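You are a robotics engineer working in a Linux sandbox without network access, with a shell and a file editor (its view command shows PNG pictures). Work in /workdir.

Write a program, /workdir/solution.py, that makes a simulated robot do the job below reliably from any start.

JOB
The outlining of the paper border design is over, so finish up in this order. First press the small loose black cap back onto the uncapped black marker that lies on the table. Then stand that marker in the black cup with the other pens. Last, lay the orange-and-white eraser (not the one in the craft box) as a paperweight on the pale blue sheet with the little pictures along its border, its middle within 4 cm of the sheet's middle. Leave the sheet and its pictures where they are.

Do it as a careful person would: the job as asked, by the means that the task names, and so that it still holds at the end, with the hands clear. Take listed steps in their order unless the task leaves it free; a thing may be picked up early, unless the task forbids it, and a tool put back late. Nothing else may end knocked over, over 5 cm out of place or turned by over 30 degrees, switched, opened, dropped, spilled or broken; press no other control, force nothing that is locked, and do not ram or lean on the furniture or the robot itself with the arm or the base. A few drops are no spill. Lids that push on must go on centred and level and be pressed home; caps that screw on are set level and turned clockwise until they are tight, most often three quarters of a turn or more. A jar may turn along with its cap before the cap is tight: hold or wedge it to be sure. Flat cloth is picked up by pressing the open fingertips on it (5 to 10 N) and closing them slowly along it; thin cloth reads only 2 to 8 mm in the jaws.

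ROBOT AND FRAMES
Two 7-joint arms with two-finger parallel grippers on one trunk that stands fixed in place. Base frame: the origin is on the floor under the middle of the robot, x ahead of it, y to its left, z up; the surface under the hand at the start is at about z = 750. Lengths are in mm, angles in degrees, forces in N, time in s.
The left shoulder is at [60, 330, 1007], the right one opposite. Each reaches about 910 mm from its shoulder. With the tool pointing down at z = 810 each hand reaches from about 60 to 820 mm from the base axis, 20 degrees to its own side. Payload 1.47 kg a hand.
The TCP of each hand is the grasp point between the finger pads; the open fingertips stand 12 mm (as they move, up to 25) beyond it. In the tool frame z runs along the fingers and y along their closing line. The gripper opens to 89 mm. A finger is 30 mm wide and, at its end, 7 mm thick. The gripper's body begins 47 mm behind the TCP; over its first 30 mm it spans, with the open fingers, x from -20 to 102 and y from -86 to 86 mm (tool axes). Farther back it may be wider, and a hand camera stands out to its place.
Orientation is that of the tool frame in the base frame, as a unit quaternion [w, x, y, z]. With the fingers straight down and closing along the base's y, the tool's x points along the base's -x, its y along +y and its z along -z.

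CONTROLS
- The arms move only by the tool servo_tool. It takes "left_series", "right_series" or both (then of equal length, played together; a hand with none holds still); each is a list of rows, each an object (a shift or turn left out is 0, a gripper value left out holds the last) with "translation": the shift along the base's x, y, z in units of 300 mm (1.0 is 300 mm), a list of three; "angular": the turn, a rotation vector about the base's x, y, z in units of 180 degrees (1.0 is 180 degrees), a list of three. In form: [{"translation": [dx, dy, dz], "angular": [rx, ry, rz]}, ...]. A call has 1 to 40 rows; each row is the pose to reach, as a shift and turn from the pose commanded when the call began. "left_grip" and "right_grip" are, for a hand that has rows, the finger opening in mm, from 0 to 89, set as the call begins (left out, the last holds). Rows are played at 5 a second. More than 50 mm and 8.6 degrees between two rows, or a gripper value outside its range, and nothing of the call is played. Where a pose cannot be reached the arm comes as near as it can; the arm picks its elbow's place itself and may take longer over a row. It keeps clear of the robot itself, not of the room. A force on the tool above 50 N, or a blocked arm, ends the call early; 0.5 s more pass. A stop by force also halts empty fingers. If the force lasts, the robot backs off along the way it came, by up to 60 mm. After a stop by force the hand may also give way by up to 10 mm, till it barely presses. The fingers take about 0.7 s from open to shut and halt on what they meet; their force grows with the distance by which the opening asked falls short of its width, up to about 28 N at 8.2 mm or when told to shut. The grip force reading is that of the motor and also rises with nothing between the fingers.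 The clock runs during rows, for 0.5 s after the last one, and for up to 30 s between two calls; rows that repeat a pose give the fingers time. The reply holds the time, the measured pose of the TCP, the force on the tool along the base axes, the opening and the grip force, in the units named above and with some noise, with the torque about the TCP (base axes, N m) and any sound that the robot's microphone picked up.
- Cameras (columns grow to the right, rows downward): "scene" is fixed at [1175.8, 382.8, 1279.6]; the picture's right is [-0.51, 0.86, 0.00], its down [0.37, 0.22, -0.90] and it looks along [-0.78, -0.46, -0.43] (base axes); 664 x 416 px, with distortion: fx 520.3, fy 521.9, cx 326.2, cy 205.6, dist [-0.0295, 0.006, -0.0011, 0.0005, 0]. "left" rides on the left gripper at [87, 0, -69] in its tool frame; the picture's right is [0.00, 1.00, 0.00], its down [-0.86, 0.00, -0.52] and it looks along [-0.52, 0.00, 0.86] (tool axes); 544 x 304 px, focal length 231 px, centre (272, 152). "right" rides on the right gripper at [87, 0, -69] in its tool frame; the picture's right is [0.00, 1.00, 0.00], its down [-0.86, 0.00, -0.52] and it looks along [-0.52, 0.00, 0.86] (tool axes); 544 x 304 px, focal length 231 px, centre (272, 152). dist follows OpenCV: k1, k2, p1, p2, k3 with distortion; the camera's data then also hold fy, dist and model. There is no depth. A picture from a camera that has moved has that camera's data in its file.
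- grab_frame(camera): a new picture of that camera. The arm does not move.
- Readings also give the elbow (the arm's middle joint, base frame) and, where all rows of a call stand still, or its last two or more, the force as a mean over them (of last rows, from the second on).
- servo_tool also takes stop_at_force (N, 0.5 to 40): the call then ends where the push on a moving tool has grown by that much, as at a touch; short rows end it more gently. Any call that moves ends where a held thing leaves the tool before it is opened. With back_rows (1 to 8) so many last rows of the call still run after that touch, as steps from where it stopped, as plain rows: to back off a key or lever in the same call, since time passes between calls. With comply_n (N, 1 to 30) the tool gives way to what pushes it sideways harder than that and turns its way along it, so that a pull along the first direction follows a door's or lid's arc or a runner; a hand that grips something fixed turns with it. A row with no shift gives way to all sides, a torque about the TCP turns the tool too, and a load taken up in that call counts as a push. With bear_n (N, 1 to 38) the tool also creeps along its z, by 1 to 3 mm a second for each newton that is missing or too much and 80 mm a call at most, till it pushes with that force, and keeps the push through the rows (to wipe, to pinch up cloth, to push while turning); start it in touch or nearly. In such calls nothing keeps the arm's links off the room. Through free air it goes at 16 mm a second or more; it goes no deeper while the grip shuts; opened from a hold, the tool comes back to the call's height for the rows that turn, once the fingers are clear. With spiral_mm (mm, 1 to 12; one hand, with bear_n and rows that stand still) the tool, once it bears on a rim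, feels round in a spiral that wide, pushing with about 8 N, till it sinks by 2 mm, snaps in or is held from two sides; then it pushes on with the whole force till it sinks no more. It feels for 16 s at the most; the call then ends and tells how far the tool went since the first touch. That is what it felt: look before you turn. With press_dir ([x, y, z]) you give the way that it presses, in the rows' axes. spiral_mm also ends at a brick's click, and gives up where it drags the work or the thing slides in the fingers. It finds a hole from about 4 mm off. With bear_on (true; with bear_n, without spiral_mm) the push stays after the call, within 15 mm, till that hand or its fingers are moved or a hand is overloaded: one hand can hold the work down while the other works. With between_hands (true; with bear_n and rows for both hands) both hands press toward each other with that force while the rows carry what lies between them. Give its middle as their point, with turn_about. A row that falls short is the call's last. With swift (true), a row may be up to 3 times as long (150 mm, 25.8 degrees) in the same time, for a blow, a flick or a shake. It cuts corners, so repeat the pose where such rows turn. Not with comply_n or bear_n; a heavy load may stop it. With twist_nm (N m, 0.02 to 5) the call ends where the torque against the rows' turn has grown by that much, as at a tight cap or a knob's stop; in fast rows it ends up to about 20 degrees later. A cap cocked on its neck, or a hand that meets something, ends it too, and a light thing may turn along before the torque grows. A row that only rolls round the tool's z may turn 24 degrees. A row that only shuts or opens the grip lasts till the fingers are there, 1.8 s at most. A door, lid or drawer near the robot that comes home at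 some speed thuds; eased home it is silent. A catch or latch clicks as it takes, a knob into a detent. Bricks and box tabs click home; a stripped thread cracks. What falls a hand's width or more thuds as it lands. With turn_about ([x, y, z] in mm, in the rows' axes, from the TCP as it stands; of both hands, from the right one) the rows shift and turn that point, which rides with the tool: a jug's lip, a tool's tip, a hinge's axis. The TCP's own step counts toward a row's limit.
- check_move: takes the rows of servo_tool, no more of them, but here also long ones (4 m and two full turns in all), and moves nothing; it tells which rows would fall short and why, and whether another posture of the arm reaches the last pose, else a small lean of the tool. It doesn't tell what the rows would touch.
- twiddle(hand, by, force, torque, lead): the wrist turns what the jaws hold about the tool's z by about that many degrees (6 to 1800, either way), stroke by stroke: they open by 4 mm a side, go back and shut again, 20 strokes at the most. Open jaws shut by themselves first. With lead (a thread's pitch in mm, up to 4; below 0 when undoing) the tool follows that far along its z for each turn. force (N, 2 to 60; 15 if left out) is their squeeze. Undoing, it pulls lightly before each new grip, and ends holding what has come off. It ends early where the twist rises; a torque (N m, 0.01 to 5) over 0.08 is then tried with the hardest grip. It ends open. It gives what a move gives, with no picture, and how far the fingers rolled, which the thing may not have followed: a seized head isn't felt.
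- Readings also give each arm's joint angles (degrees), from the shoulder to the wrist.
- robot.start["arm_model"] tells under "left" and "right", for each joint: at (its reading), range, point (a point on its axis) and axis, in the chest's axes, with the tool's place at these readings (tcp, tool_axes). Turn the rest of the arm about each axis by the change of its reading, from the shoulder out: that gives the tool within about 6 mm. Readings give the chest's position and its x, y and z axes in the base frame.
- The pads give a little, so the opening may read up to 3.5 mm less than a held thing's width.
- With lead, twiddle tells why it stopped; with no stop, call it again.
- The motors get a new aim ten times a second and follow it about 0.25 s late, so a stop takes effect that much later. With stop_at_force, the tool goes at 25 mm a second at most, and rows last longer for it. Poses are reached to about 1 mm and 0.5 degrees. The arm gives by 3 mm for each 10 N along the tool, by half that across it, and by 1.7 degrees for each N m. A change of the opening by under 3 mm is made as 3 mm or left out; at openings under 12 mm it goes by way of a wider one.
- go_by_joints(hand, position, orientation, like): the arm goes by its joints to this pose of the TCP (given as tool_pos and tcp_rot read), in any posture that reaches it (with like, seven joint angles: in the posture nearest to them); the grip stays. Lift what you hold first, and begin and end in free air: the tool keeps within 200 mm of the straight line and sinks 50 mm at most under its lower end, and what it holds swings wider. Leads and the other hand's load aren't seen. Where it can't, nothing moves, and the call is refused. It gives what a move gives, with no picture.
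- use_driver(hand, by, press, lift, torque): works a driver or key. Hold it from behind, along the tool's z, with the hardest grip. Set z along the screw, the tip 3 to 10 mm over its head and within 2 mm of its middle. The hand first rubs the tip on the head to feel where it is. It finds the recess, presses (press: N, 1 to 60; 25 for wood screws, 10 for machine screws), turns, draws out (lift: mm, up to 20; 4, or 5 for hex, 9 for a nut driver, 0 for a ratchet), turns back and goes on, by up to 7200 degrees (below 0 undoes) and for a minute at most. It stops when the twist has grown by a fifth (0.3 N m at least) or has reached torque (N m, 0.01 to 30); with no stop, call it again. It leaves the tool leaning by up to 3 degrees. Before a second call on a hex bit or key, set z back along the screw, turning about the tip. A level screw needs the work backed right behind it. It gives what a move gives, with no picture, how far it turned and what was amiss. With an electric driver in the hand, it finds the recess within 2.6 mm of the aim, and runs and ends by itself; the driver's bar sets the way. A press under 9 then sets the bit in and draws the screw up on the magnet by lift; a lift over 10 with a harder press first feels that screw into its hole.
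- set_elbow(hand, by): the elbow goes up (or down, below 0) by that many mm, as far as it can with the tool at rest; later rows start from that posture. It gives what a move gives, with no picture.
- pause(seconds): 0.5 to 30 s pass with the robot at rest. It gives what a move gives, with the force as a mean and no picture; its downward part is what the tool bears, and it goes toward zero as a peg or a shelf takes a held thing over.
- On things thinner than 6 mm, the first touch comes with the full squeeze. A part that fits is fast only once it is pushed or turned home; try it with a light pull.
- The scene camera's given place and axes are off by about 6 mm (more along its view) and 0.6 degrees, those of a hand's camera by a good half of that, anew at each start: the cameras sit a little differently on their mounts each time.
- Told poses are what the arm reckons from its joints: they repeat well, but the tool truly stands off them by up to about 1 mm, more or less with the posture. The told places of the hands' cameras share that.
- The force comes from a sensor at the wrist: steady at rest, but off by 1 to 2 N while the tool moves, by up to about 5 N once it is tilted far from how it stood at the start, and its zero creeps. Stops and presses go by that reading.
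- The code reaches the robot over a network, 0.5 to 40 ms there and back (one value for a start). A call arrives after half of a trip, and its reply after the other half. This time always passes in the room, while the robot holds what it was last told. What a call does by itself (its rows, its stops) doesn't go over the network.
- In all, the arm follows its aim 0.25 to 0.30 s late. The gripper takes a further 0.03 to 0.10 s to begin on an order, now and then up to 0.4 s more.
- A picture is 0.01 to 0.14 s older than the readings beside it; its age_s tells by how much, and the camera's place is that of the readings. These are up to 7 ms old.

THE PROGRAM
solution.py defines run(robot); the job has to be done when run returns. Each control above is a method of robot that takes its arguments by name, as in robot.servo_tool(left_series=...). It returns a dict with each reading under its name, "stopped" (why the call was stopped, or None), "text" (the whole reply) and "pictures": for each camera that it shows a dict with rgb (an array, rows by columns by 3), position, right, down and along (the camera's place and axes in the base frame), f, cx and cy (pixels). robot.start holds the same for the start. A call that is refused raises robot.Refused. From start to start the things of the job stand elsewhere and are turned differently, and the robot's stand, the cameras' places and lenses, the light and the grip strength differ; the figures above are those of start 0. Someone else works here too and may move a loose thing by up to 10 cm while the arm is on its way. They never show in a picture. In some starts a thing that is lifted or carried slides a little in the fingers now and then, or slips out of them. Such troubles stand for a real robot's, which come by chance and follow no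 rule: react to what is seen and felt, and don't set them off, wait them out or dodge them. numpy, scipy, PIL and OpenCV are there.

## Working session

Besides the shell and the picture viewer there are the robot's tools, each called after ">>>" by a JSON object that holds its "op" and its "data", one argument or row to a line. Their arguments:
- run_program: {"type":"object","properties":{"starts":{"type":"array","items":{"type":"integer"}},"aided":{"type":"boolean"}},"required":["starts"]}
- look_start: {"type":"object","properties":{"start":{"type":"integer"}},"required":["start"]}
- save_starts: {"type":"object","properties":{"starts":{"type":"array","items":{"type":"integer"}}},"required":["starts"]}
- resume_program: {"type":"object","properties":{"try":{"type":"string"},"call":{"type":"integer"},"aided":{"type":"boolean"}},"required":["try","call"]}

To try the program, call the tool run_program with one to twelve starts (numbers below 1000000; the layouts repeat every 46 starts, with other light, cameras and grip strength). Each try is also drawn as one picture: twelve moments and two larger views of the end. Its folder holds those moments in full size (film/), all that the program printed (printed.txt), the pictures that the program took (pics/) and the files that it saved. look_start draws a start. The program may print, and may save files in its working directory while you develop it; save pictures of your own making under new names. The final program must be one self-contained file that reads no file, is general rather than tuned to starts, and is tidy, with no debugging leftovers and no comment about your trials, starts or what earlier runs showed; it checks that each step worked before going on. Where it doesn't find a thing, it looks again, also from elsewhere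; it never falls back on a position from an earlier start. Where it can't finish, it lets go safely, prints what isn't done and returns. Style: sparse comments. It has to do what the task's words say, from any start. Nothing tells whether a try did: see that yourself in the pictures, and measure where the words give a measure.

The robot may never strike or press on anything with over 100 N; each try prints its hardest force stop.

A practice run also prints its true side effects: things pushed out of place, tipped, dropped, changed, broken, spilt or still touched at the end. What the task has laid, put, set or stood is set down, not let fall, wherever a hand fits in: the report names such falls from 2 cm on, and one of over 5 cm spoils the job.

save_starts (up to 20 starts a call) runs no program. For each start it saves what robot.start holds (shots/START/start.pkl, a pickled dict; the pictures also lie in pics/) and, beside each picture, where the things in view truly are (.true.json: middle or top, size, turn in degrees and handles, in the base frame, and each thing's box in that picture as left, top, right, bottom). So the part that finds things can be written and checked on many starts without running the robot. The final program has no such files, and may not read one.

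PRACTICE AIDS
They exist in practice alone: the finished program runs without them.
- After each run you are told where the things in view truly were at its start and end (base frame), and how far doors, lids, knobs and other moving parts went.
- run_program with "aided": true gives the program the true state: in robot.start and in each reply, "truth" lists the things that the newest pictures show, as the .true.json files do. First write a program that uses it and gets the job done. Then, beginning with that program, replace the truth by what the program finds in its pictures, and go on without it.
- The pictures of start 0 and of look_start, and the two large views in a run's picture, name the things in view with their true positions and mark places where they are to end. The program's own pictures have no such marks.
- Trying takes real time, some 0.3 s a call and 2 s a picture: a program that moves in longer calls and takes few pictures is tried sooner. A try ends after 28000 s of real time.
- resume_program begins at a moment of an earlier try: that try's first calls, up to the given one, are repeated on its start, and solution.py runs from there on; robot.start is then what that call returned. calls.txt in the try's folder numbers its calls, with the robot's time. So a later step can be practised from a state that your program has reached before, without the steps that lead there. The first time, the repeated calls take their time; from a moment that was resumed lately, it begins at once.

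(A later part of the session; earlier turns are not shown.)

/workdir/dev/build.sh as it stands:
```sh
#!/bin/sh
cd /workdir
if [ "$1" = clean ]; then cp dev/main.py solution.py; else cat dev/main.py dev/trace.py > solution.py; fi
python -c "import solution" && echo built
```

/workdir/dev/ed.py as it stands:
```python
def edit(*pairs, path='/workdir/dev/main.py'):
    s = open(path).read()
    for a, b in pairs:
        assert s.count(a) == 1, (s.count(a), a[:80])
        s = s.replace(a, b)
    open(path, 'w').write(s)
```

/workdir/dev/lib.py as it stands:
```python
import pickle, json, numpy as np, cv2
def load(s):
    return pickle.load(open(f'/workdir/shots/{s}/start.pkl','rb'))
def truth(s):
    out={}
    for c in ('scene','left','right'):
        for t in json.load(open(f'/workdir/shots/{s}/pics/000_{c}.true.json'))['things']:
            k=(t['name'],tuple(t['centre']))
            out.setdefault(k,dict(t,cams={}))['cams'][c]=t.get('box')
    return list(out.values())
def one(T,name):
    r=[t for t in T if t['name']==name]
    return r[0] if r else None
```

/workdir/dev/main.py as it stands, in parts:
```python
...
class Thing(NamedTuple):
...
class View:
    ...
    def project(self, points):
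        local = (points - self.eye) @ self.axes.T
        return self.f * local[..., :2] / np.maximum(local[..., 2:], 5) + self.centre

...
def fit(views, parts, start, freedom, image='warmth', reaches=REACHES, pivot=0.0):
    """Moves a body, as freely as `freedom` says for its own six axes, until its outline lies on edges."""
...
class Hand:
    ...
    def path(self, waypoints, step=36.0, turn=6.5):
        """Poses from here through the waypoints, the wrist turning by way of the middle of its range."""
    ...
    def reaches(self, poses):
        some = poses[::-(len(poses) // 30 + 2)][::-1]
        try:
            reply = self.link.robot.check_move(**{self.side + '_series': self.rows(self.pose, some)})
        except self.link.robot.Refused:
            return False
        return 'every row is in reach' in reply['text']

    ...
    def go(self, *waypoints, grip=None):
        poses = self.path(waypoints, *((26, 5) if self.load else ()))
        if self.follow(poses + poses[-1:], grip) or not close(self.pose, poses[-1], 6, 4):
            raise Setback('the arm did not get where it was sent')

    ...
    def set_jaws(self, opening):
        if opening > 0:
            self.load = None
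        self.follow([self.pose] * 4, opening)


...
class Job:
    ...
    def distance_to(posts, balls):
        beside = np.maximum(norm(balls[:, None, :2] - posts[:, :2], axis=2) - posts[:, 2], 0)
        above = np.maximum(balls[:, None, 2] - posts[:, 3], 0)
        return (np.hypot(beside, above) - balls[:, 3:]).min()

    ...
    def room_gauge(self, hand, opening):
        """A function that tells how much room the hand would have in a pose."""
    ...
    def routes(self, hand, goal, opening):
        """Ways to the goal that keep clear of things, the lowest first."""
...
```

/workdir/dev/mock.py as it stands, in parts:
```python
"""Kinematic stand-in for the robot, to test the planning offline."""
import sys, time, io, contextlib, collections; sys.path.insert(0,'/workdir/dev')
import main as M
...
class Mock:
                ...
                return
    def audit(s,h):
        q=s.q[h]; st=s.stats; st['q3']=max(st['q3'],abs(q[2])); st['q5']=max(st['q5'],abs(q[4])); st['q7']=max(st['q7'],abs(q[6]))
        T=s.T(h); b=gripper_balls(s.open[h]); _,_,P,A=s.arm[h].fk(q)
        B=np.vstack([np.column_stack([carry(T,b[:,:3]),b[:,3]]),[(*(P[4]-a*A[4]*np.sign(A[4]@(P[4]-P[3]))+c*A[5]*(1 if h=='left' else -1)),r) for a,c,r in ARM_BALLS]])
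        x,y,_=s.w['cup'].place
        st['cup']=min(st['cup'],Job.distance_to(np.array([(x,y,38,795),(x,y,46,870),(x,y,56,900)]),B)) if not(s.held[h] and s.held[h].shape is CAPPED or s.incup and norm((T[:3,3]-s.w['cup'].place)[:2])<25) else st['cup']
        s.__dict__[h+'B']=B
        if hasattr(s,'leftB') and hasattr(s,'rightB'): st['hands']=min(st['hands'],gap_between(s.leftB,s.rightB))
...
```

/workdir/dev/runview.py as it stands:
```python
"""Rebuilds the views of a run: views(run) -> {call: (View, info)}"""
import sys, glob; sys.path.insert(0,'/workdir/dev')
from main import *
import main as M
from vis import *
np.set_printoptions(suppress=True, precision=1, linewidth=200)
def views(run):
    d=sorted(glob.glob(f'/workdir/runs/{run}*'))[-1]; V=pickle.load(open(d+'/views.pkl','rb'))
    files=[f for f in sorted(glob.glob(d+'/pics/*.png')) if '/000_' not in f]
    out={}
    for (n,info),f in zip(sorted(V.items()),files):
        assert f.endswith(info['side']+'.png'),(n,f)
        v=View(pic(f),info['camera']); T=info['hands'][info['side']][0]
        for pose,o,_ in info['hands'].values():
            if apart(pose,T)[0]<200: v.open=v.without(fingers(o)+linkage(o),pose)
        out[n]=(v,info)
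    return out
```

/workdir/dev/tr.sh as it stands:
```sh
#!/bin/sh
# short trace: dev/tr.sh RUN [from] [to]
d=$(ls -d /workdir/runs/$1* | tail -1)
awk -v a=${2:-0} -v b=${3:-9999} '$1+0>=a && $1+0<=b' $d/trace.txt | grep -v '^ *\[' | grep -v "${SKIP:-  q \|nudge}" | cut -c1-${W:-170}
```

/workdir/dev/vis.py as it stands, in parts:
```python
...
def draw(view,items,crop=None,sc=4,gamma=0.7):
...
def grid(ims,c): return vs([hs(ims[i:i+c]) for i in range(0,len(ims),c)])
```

```bash
cd /workdir && sed -i 's/st\[.cup.\]=min(st\[.cup.\],Job.distance_to(np.array(\[(x,y,38,795),(x,y,46,870),(x,y,56,900)\]),B))/st["cup"]=min(st["cup"],s.near(np.array([(x,y,38,795),(x,y,46,870),(x,y,56,900)]),B,h))/' dev/mock.py && python - <<'EOF'
import sys; sys.path.insert(0,'/workdir/dev')
from ed import edit
edit(("    def audit(s,h):","""    def near(s,posts,B,h):
        d=Job.distance_to(posts,B)
        if d<6:
            i=np.argmin([Job.distance_to(posts,b[None]) for b in B]); s.log.append(f'NEAR {h} {d:.0f} ball{i} {B[i]} {s.q[h]}')
        return d
    def audit(s,h):"""),path='/workdir/dev/mock.py')
EOF
for s in 4 39 32; do python dev/mock.py one $s $s 0 0 | tail -22 | awk '!/NEAR/ || ++n%4==1' | cut -c1-150; done
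```

```text
travel right [407. 110. 908.] h52 l10 True [ 37.  14.  16. 112.  -6.  44.   4.]
travel right [400. 100. 852.] h52 l0 True [ 38.  23.  15. 108.  -7.  50.   5.]
travel right [ 397.  146. 1024.] h-5 l18 True [ 40.   9.  13. 102.   9.  55.  52.]
travel left [403. 216. 874.] h-95 l72 True [   1.   13.  -19.  139.   64.   87. -156.]
travel right [ 554. -120. 1090.] h23 l25 True [ 38.  -8. -14. 114.  -3.  49.   2.]
travel right [ 609.  -97. 1090.] h23 l25 True [ 38.   4. -15. 101.   1.  50.  -1.]
travel right [ 652.  -79. 1090.] h23 l25 True [ 36.  14. -15.  89.   5.  53.  -3.]
travel right [ 652.  -78. 1024.] h23 l22 True [ 36.  17. -15.  94.   6.  47.  -4.]
travel right [740. -73. 973.] h21 l34 True [ 32.  30. -13.  90.  12.  27.  -8.]
travel right [ 265. -145.  897.] h42 l10 True [ 47. -45.  -5. 169.  -5.  47.   4.]
travel right [ 277. -186.  835.] h123 l38 True [  75.  -43.  -75.  162.   -9.   49. -105.]
reset right [  75.  -45.  -70.  165.   -6.   46. -100.] [  30.  -20.  -16.  163.   38.   56. -135.] dev 25
travel right [794. -60. 844.] h75 l38 True [ 19.  66. -16.  46.  56.  61. -86.]
NEAR right -5 ball7 [721. -51. 888.  20.] [ 20.  63. -16.  47.  56.  62. -84.]
travel right [740. -73. 973.] h21 l34 True [ 55.  37. -44.  88.  42.  34. -25.]
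travel right [779. -61. 896.] h20 l22 True [ 42.  57. -40.  60.  41.  52. -17.]
reset left [  -4.   14.  -23.  134.   58.   94. -155.] [ -25.   13.   -1.  134.   55.   90. -152.] dev 1
travel left [ 430.  400. 1030.] h11 l0 True [-30. -21.  16. 126.   6.  74.  -6.]
travel right [ 430. -400. 1030.] h-11 l0 True [ 55. -36. -51. 125. -28.  81.  25.]
PRINT Done.
4/4 ok off8 calls105 cpu15 carry2476 cup-5 hands15 q392 q564 q7160 dev25 resets5 
reset right [ 17.  11.  28. 125.  -7.  45.   5.] [ 43.  10.   1. 125.  -0.  45.   0.] dev 3
travel right [ 397.  146. 1024.] h-5 l18 True [ 49.   9.   3. 102.  11.  55.  51.]
travel left [403. 216. 874.] h-95 l72 True [   4.   14.  -22.  139.   65.   88. -156.]
travel right [ 567. -167. 1090.] h18 l25 True [ 47. -10. -27. 115.  -7.  49.   5.]
travel right [ 624. -149. 1090.] h18 l25 True [ 47.   4. -30. 102.   3.  50.  -2.]
travel right [ 667. -134. 1090.] h18 l25 True [ 44.  14. -30.  91.  10.  53.  -6.]
travel right [ 669. -134. 1024.] h18 l22 True [ 44.  18. -30.  95.  12.  48.  -8.]
reset right [ 44.  18. -30.  95.  12.  48.  -8.] [21. 16. -3. 96.  1. 47. -1.] dev 5
travel right [ 786. -157.  979.] h13 l22 True [16. 41. -4. 64.  4. 53. -2.]
travel right [ 502. -211.  896.] h15 l10 True [ 20.  -3.  -5. 136.  -0.  37.   0.]
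travel right [ 487. -234.  842.] h84 l22 True [  16.    4.  -11.  137.   36.   40. -107.]
travel right [ 803. -163.  844.] h60 l22 True [ 14.  61. -12.  49.  33.  60. -65.]
NEAR right -5 ball7 [ 740. -136.  881.   20.] [ 15.  60. -14.  51.  33.  59. -62.]
travel right [ 786. -157.  979.] h13 l22 True [ 32.  45. -31.  63.  27.  56. -12.]
travel right [ 788. -168.  896.] h13 l22 True [ 32.  48. -30.  71.  30.  45. -15.]
reset left [  -1.   15.  -26.  134.   58.   95. -155.] [ -25.   13.   -1.  134.   55.   90. -152.] dev 2
travel left [ 430.  400. 1030.] h11 l0 True [-30. -21.  16. 126.   6.  74.  -5.]
travel right [ 430. -400. 1030.] h-11 l0 True [ 39. -28. -41. 126. -18.  77.  17.]
PRINT Done.
39/39 ok off18 calls104 cpu21 carry2114 cup-5 hands15 q346 q565 q7156 dev7 resets4 
travel left [430. 340. 870.] h2 l0 True [-16. -11.  15. 146.   4.  45.  -3.]
reset right [  58.  -22.  -20.  107.   -7.   93. -140.] [  35.  -20.   -2.  107.   -1.   93. -147.] dev 3
travel right [408. 110. 908.] h52 l10 True [ 37.  14.  15. 112.  -5.  44.   4.]
travel right [400. 100. 852.] h52 l0 True [ 38.  23.  15. 108.  -7.  50.   5.]
travel right [ 377.   10. 1015.] h-25 l30 True [ 34. -21.  10. 140.  25.  35.  52.]
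travel left [419. 101. 883.] h-115 l60 True [  -9.   15.   16.  128.   55.   75. -141.]
travel right [ 345. -161. 1090.] h31 l25 True [ 48. -51. -11. 145. -14.  61.  12.]
travel right [ 397. -131. 1090.] h31 l25 True [ 49. -38. -14. 138. -14.  55.  11.]
travel right [ 436. -107. 1090.] h31 l25 True [ 51. -28. -17. 131. -12.  52.   9.]
travel right [ 478.  -83. 1020.] h31 l10 True [ 55.  -7. -23. 118.  -3.  58.   2.]
reset right [ 55.  -7. -23. 118.  -3.  58.   2.] [ 31.  -6.  -0. 118.  -0.  58.  -0.] dev 1
travel right [740. -73. 974.] h21 l34 True [24. 29. -4. 90.  4. 27. -2.]
travel right [263. -61. 897.] h53 l10 True [ 44. -28.   9. 159.   7.  40.  -5.]
travel right [233. -52. 839.] h-40 l30 True [  5. -16.  70. 149. -17.  50. 124.]
reset right [ 10. -16.  60. 151. -19.  49. 122.] [ 67.  -8.   2. 149. -35.  55. 134.] dev 13
travel right [786. -55. 844.] h15 l30 True [25. 51. -5. 73.  1. 26.  7.]
travel right [740. -73. 974.] h21 l34 True [22. 29. -1. 90.  1. 27. -1.]
travel right [772. -62. 896.] h21 l22 True [22. 48. -1. 66.  1. 44. -1.]
travel left [ 430.  400. 1030.] h11 l0 True [-25. -20.  13. 126.   5.  74.  -4.]
travel right [ 430. -400. 1030.] h-11 l0 True [  6. -20. -14. 126.  -5.  74.   5.]
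PRINT Done.
32/32 ok off0 calls104 cpu11 carry2344 cup51 hands15 q3106 q555 q7148 dev13 resets4 
```

```bash
cd /workdir && python - <<'EOF'
import sys; sys.path.insert(0,'dev')
from ed import edit
edit(("""        for waypoints in islice(self.routes(hand, goal, opening or hand.opening), 3):
            if hand.reaches(hand.path(waypoints + list(then))):
                hand.go(*waypoints, grip=opening)
                return True
""","""        early = opening if opening and self.room_gauge(hand, opening)(hand.pose) > 12 else None
        for waypoints in islice(self.routes(hand, goal, early or hand.opening), 3):
            if hand.reaches(hand.path(waypoints + list(then))):
                hand.go(*waypoints, grip=early)
                if opening != early:
                    hand.set_jaws(opening)
                return True
"""))
EOF
for s in 4 39; do python dev/mock.py one $s $s 0 0 | tail -1; done; sh dev/build.sh
```

```text
4/4 ok off8 calls139 cpu57 carry2476 cup18 hands15 q392 q564 q7160 dev25 resets5 noroute106 1x Stopping: sheet is nowhere to be seen.; 1x Not done: lay eraser on sheet.
39/39 ok off18 calls105 cpu20 carry2114 cup16 hands15 q346 q565 q7156 dev7 resets4 
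built
```

>>> {"op": "run_program", "data": {
  "starts": [4,14,17,39,23,44]
}}

```text
start 4: the program ran to its end; ended at 261 s after 178 calls; force stops 0; side effects: none; picture: runs/019_start4/film.png
truly, at the start (base frame, mm): permanent marker middle [387.0, 280.0, 756.0], turned 90.0 degrees; pen cup middle [655.0, -78.0, 796.0], turned 0.0 degrees; eraser middle [256.0, -154.0, 756.0], turned 123.0 degrees; border sheet middle [787.0, -56.0, 750.0], its own corners [[904.0, -188.0, 750.0], [886.0, 91.0, 750.0], [670.0, 76.0, 750.0], [688.0, -202.0, 750.0]], 100% lying open; felt pen cap middle [629.0, -46.0, 886.0], turned -130.0 degrees; whiteboard marker cap middle [637.0, -77.0, 871.0], turned -61.0 degrees; felt pen cap middle [638.0, -41.0, 894.0], turned 179.0 degrees; paint marker cap middle [644.0, -92.0, 864.0], turned 35.0 degrees; felt pen cap middle [647.0, -38.0, 888.0], turned 129.0 degrees; gel pen cap middle [658.0, -36.0, 881.0], turned 80.0 degrees; highlighter cap middle [663.0, -92.0, 848.0], turned 150.0 degrees; ballpoint pen cap middle [668.0, -39.0, 874.0], turned 36.0 degrees; permanent marker cap middle [400.0, 100.0, 767.0], turned 90.0 degrees; whiteboard marker middle [637.0, -77.0, 819.0], turned -61.0 degrees; felt pen middle [634.0, -54.0, 826.0], turned -130.0 degrees; paint marker middle [644.0, -92.0, 815.0], turned 35.0 degrees
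truly, at the end (base frame, mm): permanent marker middle [658.0, -73.0, 821.0], turned 22.0 degrees; pen cup middle [655.0, -78.0, 796.0], turned 0.0 degrees; eraser middle [796.0, -57.0, 756.0], turned 75.0 degrees; border sheet middle [787.0, -56.0, 750.0], its own corners [[904.0, -188.0, 750.0], [886.0, 91.0, 750.0], [670.0, 76.0, 750.0], [688.0, -202.0, 750.0]], 100% lying open; rubber roller middle [534.0, 434.0, 762.0], turned 98.0 degrees; lamp cut-out middle [626.0, 274.0, 750.0], its own corners [[636.0, 247.0, 750.0], [639.0, 279.0, 750.0], [608.0, 286.0, 750.0], [621.0, 250.0, 750.0]], 100% lying open; paint marker cap middle [644.0, -92.0, 864.0], turned 35.0 degrees; whiteboard marker cap middle [637.0, -77.0, 871.0], turned -61.0 degrees; highlighter cap middle [663.0, -92.0, 848.0], turned 150.0 degrees; permanent marker cap middle [658.0, -73.0, 877.0], turned 66.0 degrees; felt pen cap middle [628.0, -48.0, 886.0], turned -130.0 degrees; felt pen cap middle [635.0, -42.0, 894.0], turned 179.0 degrees; whiteboard marker middle [637.0, -77.0, 819.0], turned -61.0 degrees; felt pen cap middle [645.0, -38.0, 888.0], turned 129.0 degrees
truly, parts that move: roller drum turns from 0 (shut) to 360 (open) degrees: 0.6 at the start, 0.6 to 0.6 on the way, 0.6 at the end; binder clip jaw turns from 0 (shut) to 35 (open) degrees: -0 at the start, -0 to -0 on the way, -0 at the end; binder clip jaw turns from 0 (shut) to 35 (open) degrees: -0 at the start, -0 to -0 on the way, -0 at the end; binder clip jaw turns from 0 (shut) to 35 (open) degrees: -0 at the start, -0 to -0 on the way, -0 at the end; binder clip jaw turns from 0 (shut) to 35 (open) degrees: -0 at the start, -0 to -0 on the way, -0 at the end; binder clip jaw turns from 0 (shut) to 35 (open)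 degrees: -0 at the start, -0 to -0 on the way, -0 at the end; binder clip jaw turns from 0 (shut) to 35 (open) degrees: -0 at the start, -0 to -0 on the way, -0 at the end; binder clip jaw turns from 0 (shut) to 35 (open) degrees: -0 at the start, -0 to -0 on the way, -0 at the end
Done.
cpu 40 calls 178

start 14: the program ran to its end; ended at 241 s after 159 calls; force stops 0; side effects: none; picture: runs/019_start14/film.png
truly, at the start (base frame, mm): permanent marker middle [437.0, 230.0, 756.0], turned 90.0 degrees; pen cup middle [588.0, -76.0, 796.0], turned 168.0 degrees; eraser middle [544.0, 7.0, 756.0], turned -161.0 degrees; border sheet middle [837.0, -106.0, 750.0], its own corners [[954.0, -238.0, 750.0], [936.0, 41.0, 750.0], [720.0, 26.0, 750.0], [738.0, -252.0, 750.0]], 100% lying open; gel pen cap middle [556.0, -100.0, 882.0], turned -111.0 degrees; felt pen cap middle [571.0, -113.0, 888.0], turned -63.0 degrees; ballpoint pen cap middle [549.0, -84.0, 876.0], turned -155.0 degrees; felt pen cap middle [589.0, -118.0, 894.0], turned -14.0 degrees; felt pen cap middle [608.0, -111.0, 886.0], turned 37.0 degrees; pencil middle [555.0, -67.0, 840.0], turned 157.0 degrees; whiteboard marker cap middle [605.0, -81.0, 871.0], turned 106.0 degrees; highlighter cap middle [583.0, -60.0, 848.0], turned -43.0 degrees; paint marker cap middle [602.0, -64.0, 864.0], turned -158.0 degrees; gel pen middle [562.0, -95.0, 824.0], turned -111.0 degrees; ballpoint pen middle [557.0, -82.0, 821.0], turned -155.0 degrees; felt pen middle [574.0, -105.0, 827.0], turned -63.0 degrees
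truly, at the end (base frame, mm): permanent marker middle [585.0, -80.0, 821.0], turned 25.0 degrees; pen cup middle [588.0, -76.0, 796.0], turned 168.0 degrees; eraser middle [836.0, -105.0, 756.0], turned -165.0 degrees; border sheet middle [838.0, -105.0, 750.0], its own corners [[956.0, -237.0, 750.0], [936.0, 41.0, 750.0], [721.0, 26.0, 750.0], [740.0, -252.0, 750.0]], 100% lying open; rubber roller middle [584.0, 384.0, 762.0], turned 98.0 degrees; felt pen cap middle [571.0, -113.0, 888.0], turned -63.0 degrees; felt pen cap middle [589.0, -118.0, 894.0], turned -14.0 degrees; gel pen cap middle [556.0, -100.0, 882.0], turned -111.0 degrees; felt pen cap middle [608.0, -111.0, 886.0], turned 37.0 degrees; ballpoint pen cap middle [549.0, -84.0, 876.0], turned -155.0 degrees; permanent marker cap middle [585.0, -80.0, 877.0], turned 48.0 degrees; envelope cut-out middle [685.0, 304.0, 750.0], its own corners [[698.0, 277.0, 750.0], [705.0, 328.0, 751.0], [672.0, 333.0, 751.0], [665.0, 281.0, 750.0]], 100% lying open; felt pen middle [589.0, -108.0, 830.0], turned -14.0 degrees; whiteboard marker cap middle [605.0, -81.0, 871.0], turned 106.0 degrees; gel pen middle [562.0, -95.0, 824.0], turned -111.0 degrees; felt pen middle [604.0, -103.0, 826.0], turned 37.0 degrees
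truly, parts that move: roller drum turns from 0 (shut) to 360 (open) degrees: 0.6 at the start, 0.6 to 0.6 on the way, 0.6 at the end; box latch turns from 0 (shut) to 128 (open) degrees: 128 at the start, 128 to 128 on the way, 128 at the end; binder clip jaw turns from 0 (shut) to 35 (open) degrees: -0 at the start, -0 to -0 on the way, -0 at the end; binder clip jaw turns from 0 (shut) to 35 (open) degrees: -0 at the start, -0 to -0 on the way, -0 at the end
Trying again: the cap slipped out of the fingers.
Trying again: the cap had to be moved to a better place first.
Done.
cpu 23 calls 159

start 17: the program ran to its end; ended at 235 s after 168 calls; force stops 0; side effects: none; picture: runs/019_start17/film.png
truly, at the start (base frame, mm): permanent marker middle [437.0, 230.0, 756.0], turned 90.0 degrees; pen cup middle [704.0, -132.0, 796.0], turned -49.0 degrees; eraser middle [500.0, -213.0, 756.0], turned -178.0 degrees; border sheet middle [837.0, -106.0, 750.0], its own corners [[954.0, -238.0, 750.0], [936.0, 41.0, 750.0], [720.0, 26.0, 750.0], [739.0, -252.0, 750.0]], 100% lying open; permanent marker cap middle [450.0, 50.0, 767.0], turned 90.0 degrees; paint marker cap middle [686.0, -133.0, 864.0], turned -15.0 degrees
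truly, at the end (base frame, mm): permanent marker middle [711.0, -132.0, 821.0], turned -80.0 degrees; pen cup middle [704.0, -132.0, 796.0], turned -49.0 degrees; eraser middle [854.0, -114.0, 756.0], turned 150.0 degrees; border sheet middle [837.0, -106.0, 750.0], its own corners [[954.0, -239.0, 750.0], [937.0, 40.0, 750.0], [721.0, 26.0, 750.0], [738.0, -252.0, 750.0]], 100% lying open; roller drum middle [575.0, 450.0, 766.0], turned to 0.6 degrees (shut 0.0, open 360.0); rubber roller middle [584.0, 384.0, 762.0], turned 98.0 degrees; lined note slip middle [575.0, 605.0, 750.0], its own corners [[607.0, 538.0, 750.0], [618.0, 665.0, 750.0], [543.0, 672.0, 750.0], [532.0, 545.0, 750.0]], 100% lying open; camera cut-out middle [684.0, 415.0, 750.0], its own corners [[692.0, 393.0, 750.0], [701.0, 430.0, 751.0], [679.0, 436.0, 751.0], [670.0, 399.0, 750.0]], 100% lying open; envelope cut-out middle [685.0, 304.0, 750.0], its own corners [[698.0, 277.0, 750.0], [705.0, 328.0, 751.0], [672.0, 333.0, 751.0], [665.0, 281.0, 750.0]], 100% lying open; plant cut-out middle [699.0, 365.0, 750.0], its own corners [[720.0, 366.0, 750.0], [716.0, 377.0, 750.0], [683.0, 373.0, 751.0], [691.0, 348.0, 750.0]], 100% lying open; paper burnisher middle [665.0, 550.0, 753.0], turned 102.0 degrees; paint marker cap middle [686.0, -133.0, 864.0], turned -15.0 degrees; highlighter cap middle [698.0, -147.0, 848.0], turned 100.0 degrees; lamp cut-out middle [676.0, 224.0, 750.0], its own corners [[686.0, 197.0, 750.0], [689.0, 229.0, 750.0], [658.0, 236.0, 750.0], [671.0, 200.0, 750.0]], 100% lying open; permanent marker cap middle [711.0, -132.0, 877.0], turned 79.0 degrees; whiteboard marker cap middle [693.0, -118.0, 871.0], turned -110.0 degrees
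truly, parts that move: roller drum turns from 0 (shut) to 360 (open) degrees: 0.6 at the start, 0.6 to 0.6 on the way, 0.6 at the end; binder clip jaw turns from 0 (shut) to 35 (open) degrees: -0 at the start, -0 to -0 on the way, -0 at the end; binder clip jaw turns from 0 (shut) to 35 (open) degrees: -0 at the start, -0 to -0 on the way, -0 at the end; binder clip jaw turns from 0 (shut) to 35 (open) degrees: -0 at the start, -0 to -0 on the way, -0 at the end; binder clip jaw turns from 0 (shut) to 35 (open) degrees: -0 at the start, -0 to -0 on the way, -0 at the end; box latch turns from 0 (shut) to 128 (open) degrees: 128 at the start, 128 to 128 on the way, 128 at the end
Trying again: the fingers did not get round the marker.
Done.
cpu 22 calls 168

start 39: the program ran to its end; ended at 219 s after 139 calls; force stops 0; side effects: none; picture: runs/019_start39/film.png
truly, at the start (base frame, mm): permanent marker middle [387.0, 180.0, 756.0], turned 90.0 degrees; pen cup middle [670.0, -133.0, 796.0], turned -170.0 degrees; eraser middle [489.0, -214.0, 756.0], turned 84.0 degrees; border sheet middle [787.0, -156.0, 750.0], its own corners [[904.0, -288.0, 750.0], [886.0, -9.0, 750.0], [670.0, -24.0, 750.0], [688.0, -302.0, 750.0]], 100% lying open; permanent marker cap middle [400.0, 0.0, 767.0], turned 90.0 degrees; ballpoint pen cap middle [640.0, -160.0, 876.0], turned -133.0 degrees; gel pen cap middle [656.0, -171.0, 882.0], turned -89.0 degrees; felt pen cap middle [666.0, -174.0, 888.0], turned -40.0 degrees; felt pen cap middle [676.0, -174.0, 894.0], turned 8.0 degrees; felt pen cap middle [687.0, -170.0, 886.0], turned 59.0 degrees; pencil middle [636.0, -140.0, 839.0], turned 179.0 degrees
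truly, at the end (base frame, mm): permanent marker middle [667.0, -139.0, 821.0], turned 123.0 degrees; pen cup middle [670.0, -133.0, 796.0], turned -170.0 degrees; eraser middle [802.0, -165.0, 756.0], turned 60.0 degrees; border sheet middle [787.0, -156.0, 750.0], its own corners [[904.0, -288.0, 750.0], [886.0, -9.0, 750.0], [670.0, -24.0, 750.0], [688.0, -302.0, 750.0]], 100% lying open; rubber roller middle [534.0, 334.0, 762.0], turned 98.0 degrees; gel pen cap middle [656.0, -171.0, 882.0], turned -89.0 degrees; ballpoint pen cap middle [640.0, -160.0, 876.0], turned -133.0 degrees; felt pen cap middle [665.0, -174.0, 888.0], turned -40.0 degrees; felt pen cap middle [675.0, -174.0, 894.0], turned 8.0 degrees; felt pen cap middle [686.0, -170.0, 886.0], turned 59.0 degrees; permanent marker cap middle [667.0, -139.0, 877.0], turned 63.0 degrees; pencil middle [636.0, -141.0, 839.0], turned 179.0 degrees; gel pen middle [657.0, -162.0, 824.0], turned -89.0 degrees; ballpoint pen middle [645.0, -153.0, 821.0], turned -133.0 degrees; felt pen middle [667.0, -165.0, 827.0], turned -40.0 degrees; felt pen middle [677.0, -164.0, 830.0], turned 8.0 degrees
truly, parts that move: roller drum turns from 0 (shut) to 360 (open) degrees: 0.6 at the start, 0.6 to 0.6 on the way, 0.6 at the end; binder clip jaw turns from 0 (shut) to 35 (open) degrees: -0 at the start, -0 to -0 on the way, -0 at the end; binder clip jaw turns from 0 (shut) to 35 (open) degrees: -0 at the start, -0 to -0 on the way, -0 at the end; binder clip jaw turns from 0 (shut) to 35 (open) degrees: -0 at the start, -0 to -0 on the way, -0 at the end; box lid turns from 0 (shut) to 188 (open) degrees: 188 at the start, 188 to 188 on the way, 188 at the end; binder clip jaw turns from 0 (shut) to 35 (open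) degrees: -0 at the start, -0 to -0 on the way, -0 at the end; box latch turns from 0 (shut) to 128 (open) degrees: 128 at the start, 128 to 128 on the way, 128 at the end
Trying again: the fingers did not get round the marker.
Done.
cpu 37 calls 139

start 23: the program ran to its end; ended at 202 s after 125 calls; force stops 0; side effects: none; picture: runs/019_start23/film.png
truly, at the start (base frame, mm): permanent marker middle [387.0, 230.0, 756.0], turned 90.0 degrees; pen cup middle [484.0, 49.0, 796.0], turned 65.0 degrees; eraser middle [268.0, -100.0, 756.0], turned -120.0 degrees; border sheet middle [787.0, -106.0, 750.0], its own corners [[904.0, -238.0, 750.0], [886.0, 41.0, 750.0], [670.0, 26.0, 750.0], [688.0, -252.0, 750.0]], 100% lying open; felt pen cap middle [445.0, 37.0, 886.0], turned -65.0 degrees; felt pen cap middle [443.0, 57.0, 894.0], turned -116.0 degrees; whiteboard marker cap middle [475.0, 33.0, 871.0], turned 3.0 degrees; paint marker cap middle [492.0, 33.0, 864.0], turned 100.0 degrees; felt pen cap middle [451.0, 74.0, 888.0], turned -165.0 degrees; gel pen cap middle [468.0, 86.0, 882.0], turned 147.0 degrees; highlighter cap middle [500.0, 50.0, 848.0], turned -146.0 degrees; ballpoint pen cap middle [485.0, 89.0, 876.0], turned 103.0 degrees; felt pen middle [454.0, 39.0, 826.0], turned -65.0 degrees; whiteboard marker middle [475.0, 33.0, 818.0], turned 3.0 degrees; felt pen middle [452.0, 55.0, 830.0], turned -116.0 degrees; paint marker middle [492.0, 33.0, 815.0], turned 100.0 degrees
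truly, at the end (base frame, mm): permanent marker middle [481.0, 55.0, 821.0], turned 43.0 degrees; pen cup middle [484.0, 49.0, 796.0], turned 65.0 degrees; eraser middle [787.0, -107.0, 756.0], turned -75.0 degrees; border sheet middle [786.0, -106.0, 750.0], its own corners [[903.0, -238.0, 750.0], [885.0, 40.0, 750.0], [670.0, 27.0, 750.0], [687.0, -252.0, 750.0]], 100% lying open; roller drum middle [525.0, 450.0, 766.0], turned to 0.6 degrees (shut 0.0, open 360.0); rubber roller middle [534.0, 384.0, 762.0], turned 98.0 degrees; camera cut-out middle [634.0, 415.0, 750.0], its own corners [[642.0, 393.0, 750.0], [651.0, 430.0, 751.0], [629.0, 436.0, 751.0], [620.0, 399.0, 750.0]], 100% lying open; gel pen cap middle [468.0, 86.0, 882.0], turned 147.0 degrees; ballpoint pen cap middle [485.0, 89.0, 876.0], turned 103.0 degrees; felt pen cap middle [451.0, 74.0, 888.0], turned -165.0 degrees; plant cut-out middle [649.0, 365.0, 750.0], its own corners [[670.0, 366.0, 750.0], [666.0, 377.0, 750.0], [633.0, 373.0, 751.0], [641.0, 348.0, 750.0]], 100% lying open; envelope cut-out middle [635.0, 304.0, 750.0], its own corners [[648.0, 277.0, 750.0], [655.0, 328.0, 751.0], [622.0, 333.0, 751.0], [615.0, 281.0, 750.0]], 100% lying open; lined note slip middle [525.0, 605.0, 750.0], its own corners [[557.0, 538.0, 750.0], [568.0, 665.0, 750.0], [493.0, 672.0, 750.0], [482.0, 545.0, 750.0]], 100% lying open; paper burnisher middle [615.0, 550.0, 753.0], turned 102.0 degrees; felt pen cap middle [443.0, 57.0, 894.0], turned -116.0 degrees; permanent marker cap middle [481.0, 55.0, 877.0], turned -33.0 degrees
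truly, parts that move: roller drum turns from 0 (shut) to 360 (open) degrees: 0.6 at the start, 0.6 to 0.6 on the way, 0.6 at the end; box latch turns from 0 (shut) to 128 (open) degrees: 128 at the start, 128 to 128 on the way, 128 at the end; binder clip jaw turns from 0 (shut) to 35 (open) degrees: -0 at the start, -0 to -0 on the way, -0 at the end; binder clip jaw turns from 0 (shut) to 35 (open) degrees: -0 at the start, -0 to -0 on the way, -0 at the end; binder clip jaw turns from 0 (shut) to 35 (open) degrees: -0 at the start, -0 to -0 on the way, -0 at the end; binder clip jaw turns from 0 (shut) to 35 (open) degrees: -0 at the start, -0 to -0 on the way, -0 at the end
Done.
cpu 24 calls 125

start 44: the program ran to its end; ended at 321 s after 248 calls; force stops 0; side effects: none; picture: runs/019_start44/film.png
truly, at the start (base frame, mm): permanent marker middle [437.0, 230.0, 756.0], turned 90.0 degrees; pen cup middle [593.0, 202.0, 796.0], turned 3.0 degrees; eraser middle [477.0, 115.0, 756.0], turned 35.0 degrees; border sheet middle [837.0, -106.0, 750.0], its own corners [[954.0, -238.0, 750.0], [936.0, 41.0, 750.0], [720.0, 26.0, 750.0], [738.0, -252.0, 750.0]], 100% lying open; felt pen cap middle [565.0, 231.0, 886.0], turned -128.0 degrees; felt pen cap middle [581.0, 242.0, 894.0], turned -178.0 degrees; whiteboard marker cap middle [575.0, 202.0, 871.0], turned -59.0 degrees; felt pen cap middle [600.0, 243.0, 888.0], turned 132.0 degrees; paint marker cap middle [583.0, 187.0, 864.0], turned 37.0 degrees; gel pen cap middle [618.0, 234.0, 882.0], turned 85.0 degrees; ballpoint pen cap middle [629.0, 220.0, 876.0], turned 40.0 degrees; highlighter cap middle [602.0, 188.0, 848.0], turned 152.0 degrees; felt pen middle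 [570.0, 224.0, 826.0], turned -128.0 degrees; felt pen middle [584.0, 233.0, 830.0], turned -178.0 degrees; whiteboard marker middle [575.0, 202.0, 818.0], turned -59.0 degrees; felt pen middle [598.0, 234.0, 827.0], turned 132.0 degrees
truly, at the end (base frame, mm): permanent marker middle [596.0, 210.0, 821.0], turned 43.0 degrees; pen cup middle [593.0, 202.0, 796.0], turned 3.0 degrees; eraser middle [837.0, -104.0, 756.0], turned 13.0 degrees; border sheet middle [837.0, -104.0, 750.0], its own corners [[951.0, -239.0, 750.0], [939.0, 40.0, 750.0], [723.0, 31.0, 750.0], [735.0, -248.0, 750.0]], 100% lying open; felt pen cap middle [581.0, 242.0, 894.0], turned -178.0 degrees; felt pen cap middle [565.0, 231.0, 886.0], turned -127.0 degrees; felt pen cap middle [600.0, 243.0, 888.0], turned 132.0 degrees; whiteboard marker cap middle [575.0, 202.0, 871.0], turned -59.0 degrees; permanent marker cap middle [596.0, 210.0, 877.0], turned 70.0 degrees; roller drum middle [575.0, 450.0, 766.0], turned to 0.6 degrees (shut 0.0, open 360.0); ballpoint pen cap middle [629.0, 220.0, 876.0], turned 40.0 degrees; paint marker cap middle [583.0, 187.0, 864.0], turned 37.0 degrees; felt pen middle [584.0, 233.0, 830.0], turned -178.0 degrees; rubber roller middle [584.0, 384.0, 762.0], turned 98.0 degrees; felt pen middle [598.0, 234.0, 827.0], turned 132.0 degrees; highlighter cap middle [602.0, 188.0, 848.0], turned 152.0 degrees
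truly, parts that move: roller drum turns from 0 (shut) to 360 (open) degrees: 0.6 at the start, 0.6 to 0.6 on the way, 0.6 at the end; box latch turns from 0 (shut) to 128 (open) degrees: 128 at the start, 128 to 128 on the way, 128 at the end; binder clip jaw turns from 0 (shut) to 35 (open) degrees: -0 at the start, -0 to -0 on the way, -0 at the end; binder clip jaw turns from 0 (shut) to 35 (open) degrees: -0 at the start, -0 to -0 on the way, -0 at the end; binder clip jaw turns from 0 (shut) to 35 (open) degrees: -0 at the start, -0 to -0 on the way, -0 at the end
Trying again: the cap cannot be made out in the hand.
Trying again: the cap cannot be made out in the hand.
Trying again: the cap cannot be made out in the hand.
Done.
cpu 28 calls 248
```

```bash
cd /workdir && SKIP='nudge\|  q \|park' W=150 sh dev/tr.sh 019_start44 26 100 | grep -v 'feel\|spot'; for r in 17 39; do SKIP='nudge\|  q \|park' W=130 sh dev/tr.sh 019_start$r 6 22; done; python dev/mock.py one 4 4 0 0 | grep -B3 -A3 -m1 False | cut -c1-150
```

```text
 26 > meet 
 28   travel left [[430. 400. 870.] h11 l0] = True
 30   travel right [[ 385.7   89.4 1023.9] h-25 l18] None = True
 33   travel left [[417.4 157.3 866.5] h-115 l84] = True
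 33 > measure_marker 
 36   fit_held (view35 view36) <BARE [409.3 138.8 855.5] y-115> ok d [ 0.1 -0.  -0.3] [-0.  -0.  -0.2] 0.59 0.80
 36 > put_cap_on [[409.4 139.  855.6] h-115 l72]
 36 > line_up [[409.4 139.  855.6] h-115 l72]
 39   fit_held (view39) <STANDING_CAP [397.2 111.8 946.1] y-114> ok d [-0.3 -0.4  0. ] [0.  0.9 0.2] 0.30 0.75
 41   fit_held (view41) <STANDING_CAP [398.1 113.5 940.8] y-115> NONE d [-0.2 -0.  -0. ] [-0.   0.3  0. ] 0.32 0.52
 42 > put_down right ((1.1 [[400. -80. 767.] h180 l90]) (1.1 [[400. -80. 767.] h-150 l90]) +58) <STANDING_CAP [ 0.2  0.  20. ] y180>
 44   travel right [[400.2 -79.9 852. ] h30 l1] = True
 48 !! line_up the cap cannot be made out in the hand
 48 > locate right cap
 50   travel right [[409.  -74.6 907.2] h36 l10] 89 = True
 53   travel right [[400.5 -78.9 851.6] h36 l0] 34.5 ([[400.5 -78.9 786.6] h36 l0]) = True
 54 > take right <STANDING_CAP [400.  -79.3 767. ] y0> <G c0.0 [[400.  -79.3 786.6] h36 l0] w12.5>
 60 > meet 
 62   travel right [[ 385.7   89.4 1023.9] h-25 l18] None = True
 64   travel left [[417.3 157.1 866.3] h-115 l84] = True
 64 > measure_marker 
 67   fit_held (view66 view67) <BARE [408.6 138.4 856.7] y-115> ok d [-0.2 -0.   0.2] [ 0.  -0.  -0.2] 0.59 0.80
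 67 > put_cap_on [[408.5 138.2 856.5] h-115 l72]
 67 > line_up [[408.5 138.2 856.5] h-115 l72]
 70   fit_held (view70) <STANDING_CAP [395.8 111.2 947.4] y-114> ok d [ 0.1 -0.2 -0.4] [0.  0.8 0.1] 0.28 0.89
 72   fit_held (view72) <STANDING_CAP [397.2 113.  942. ] y-114> NONE d [-0.1 -0.1 -0. ] [0.  0.5 0. ] 0.31 0.45
 73 > put_down right ((1.1 [[400. -80. 767.] h180 l90]) (1.1 [[400. -80. 767.] h-150 l90]) +58) <STANDING_CAP [-0.6  0.  19.3] y180>
 75   travel right [[400.7 -79.6 851.3] h30 l1] = True
 79 !! line_up the cap cannot be made out in the hand
 79 > locate right cap
 81   travel right [[409.  -74.6 907.2] h36 l10] 89 = True
 84   travel right [[400.1 -79.2 851.6] h36 l0] 34.5 ([[400.1 -79.2 786.6] h36 l0]) = True
 85 > take right <STANDING_CAP [399.7 -79.3 767. ] y0> <G c0.0 [[399.7 -79.3 786.6] h36 l0] w12.5>
 91 > meet 
 93   travel right [[ 385.7   89.4 1023.9] h-25 l18] None = True
 95   travel left [[417.4 157.3 866.5] h-115 l84] = True
 95 > measure_marker 
 98   fit_held (view97 view98) <BARE [409.2 139.1 856.5] y-115> ok d [ 0.  -0.1  0.1] [ 0.  -0.  -0.2] 0.59 0.79
 98 > put_cap_on [[409.2 138.9 856.5] h-115 l72]
 98 > line_up [[409.2 138.9 856.5] h-115 l72]
  6   spot view6 marker = (<BARE [436.4 230.  755.5] y-0> <BARE [436.4 230.  755.5] y-0> +21)
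  6 > take left <BARE [436.4 230.  755.5] y-0> <G c0.0 [[448.4 229.9 775.7] h-0 l0] w11>
  8   feel left [[448.4 229.9 783.7] h-0 l0] = False
  9   feel left [[448.4 229.9 768.3] h-0 l0] = True
 12 !! take the fingers did not get round the marker
 12 > locate left marker
 14   travel left [[449.6 225.7 893.3] h-15 l10] 89 = True
 15   spot view15 marker = (<BARE [519.9 221.1 755.5] y-4> <BARE [519.8 221.1 755.5] y-4> +21)
 17   travel left [[531.9 220.2 840.7] h-4 l0] 33 ([[531.9 220.2 775.7] h-4 l0]) = True
 18   spot view18 marker = (<BARE [519.1 221.  755.5] y-4> <BARE [519.1 221.  755.5] y-4> +18)
 18 > take left <BARE [519.1 221.  755.5] y-4> <G c0.0 [[531.1 220.1 775.7] h-4 l0] w11>
 20   feel left [[531.1 220.1 783.7] h-4 l0] = False
 21   feel left [[531.1 220.1 768.3] h-4 l0] = True
  6   spot view6 marker = (<BARE [387.  179.7 755.5] y-0> <BARE [386.9 179.7 755.5] y-0> +19)
  6 > take left <BARE [387.  179.7 755.5] y-0> <G c0.1 [[399.  179.6 775.7] h-0 l0] w11>
  8   feel left [[399.  179.6 783.7] h-0 l0] = False
  9   feel left [[399.  179.6 768.3] h-0 l0] = True
 12 !! take the fingers did not get round the marker
 12 > locate left marker
 14   travel left [[398.5 174.8 887.6] h-25 l10] 89 = True
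 15   spot view15 marker = (<BARE [349.  216.7 755.5] y-3> <BARE [349.1 216.6 755.5] y-3> +19)
 17   travel left [[361.  216.  840.7] h-3 l0] 33 ([[361.  216.  775.7] h-3 l0]) = True
 18   spot view18 marker = (<BARE [348.9 216.1 755.5] y-3> <BARE [349.1 216.1 755.5] y-3> +15)
 18 > take left <BARE [348.9 216.1 755.5] y-3> <G c0.0 [[360.9 215.4 775.7] h-3 l0] w11>
 20   feel left [[360.9 215.4 783.7] h-3 l0] = False
 21   feel left [[360.9 215.4 768.3] h-3 l0] = True
travel right [ 277. -186.  835.] h123 l38 True [  75.  -43.  -75.  162.   -9.   49. -105.]
reset right [  75.  -45.  -70.  165.   -6.   46. -100.] [  30.  -20.  -16.  163.   38.   56. -135.] dev 25
travel right [794. -60. 844.] h75 l38 True [ 19.  66. -16.  46.  56.  61. -86.]
travel right [740. -73. 973.] h21 l34 False [ 19.  66. -16.  46.  56.  61. -86.]
travel right [758. -97. 973.] h56 l34 False [ 19.  66. -16.  46.  56.  61. -86.]
travel right [739. -43. 973.] h-14 l34 False [ 19.  66. -16.  46.  56.  61. -86.]
travel right [ 737.  -74. 1033.] h21 l34 False [ 19.  66. -16.  46.  56.  61. -86.]
```

```bash
cd /workdir && cat > dev/capview.py <<'EOF'
import sys; sys.path.insert(0,'/workdir/dev')
from runview import *
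def capfit(v,info):
    TR,_,(sh,cp)=info['hands']['right']; t=Thing(getattr(M,sh),TR@cp); return t,fit([v],t.shape.parts,t.pose,np.array([5,.6,3,0,5,.7]),pivot=8)
if __name__=='__main__':
    V=views(sys.argv[1]); ims=[]
    for n in map(int,sys.argv[2:]):
        v,info=V[n]; t,r=capfit(v,info); u,w=v.project(t.place).astype(int); print(n,r[1:])
        ims.append(draw(v,[(t.shape.parts,r.pose)],crop=(u-35,max(w-35,0),u+35,max(w-35,0)+90),sc=5))
    cv2.imwrite('/workdir/pics/g.png',grid(ims,4))
EOF
python dev/capview.py 019_start44 39 41 70 72; SKIP='nudge\|  q \|park' W=150 sh dev/tr.sh 019_start44 126 150 | grep -v 'feel\|spot'
```

```text
39 (0.3051948051948052, np.float64(0.7507625204691326), np.float64(0.0))
41 (0.3221476510067114, np.float64(0.5212778944444172), np.float64(0.0))
70 (0.2838709677419355, np.float64(0.8924087202302613), np.float64(0.0))
72 (0.3087248322147651, np.float64(0.4521861310140986), np.float64(0.0))
127   travel left [[403.6 161.1 866.6] h-95 l84] = True
127 > measure_marker 
130   fit_held (view129 view130) <BARE [401.8 141.  856.1] y-95> ok d [ 0.2 -0.1  0.1] [ 0.   0.2 -0.2] 0.59 0.90
130 > put_cap_on [[401.8 140.9 856.2] h-95 l72]
130 > line_up [[401.8 140.9 856.2] h-95 l72]
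133   fit_held (view133) <STANDING_CAP [400.4 111.9 948. ] y-93> ok d [-0.2 -0.5 -0.9] [0.  2.  0.3] 0.30 0.86
135   fit_held (view135) <STANDING_CAP [399.8 113.8 941.7] y-94> ok d [ 0.3 -0.5  0.7] [-0.  -1.2  0.3] 0.30 0.88
```

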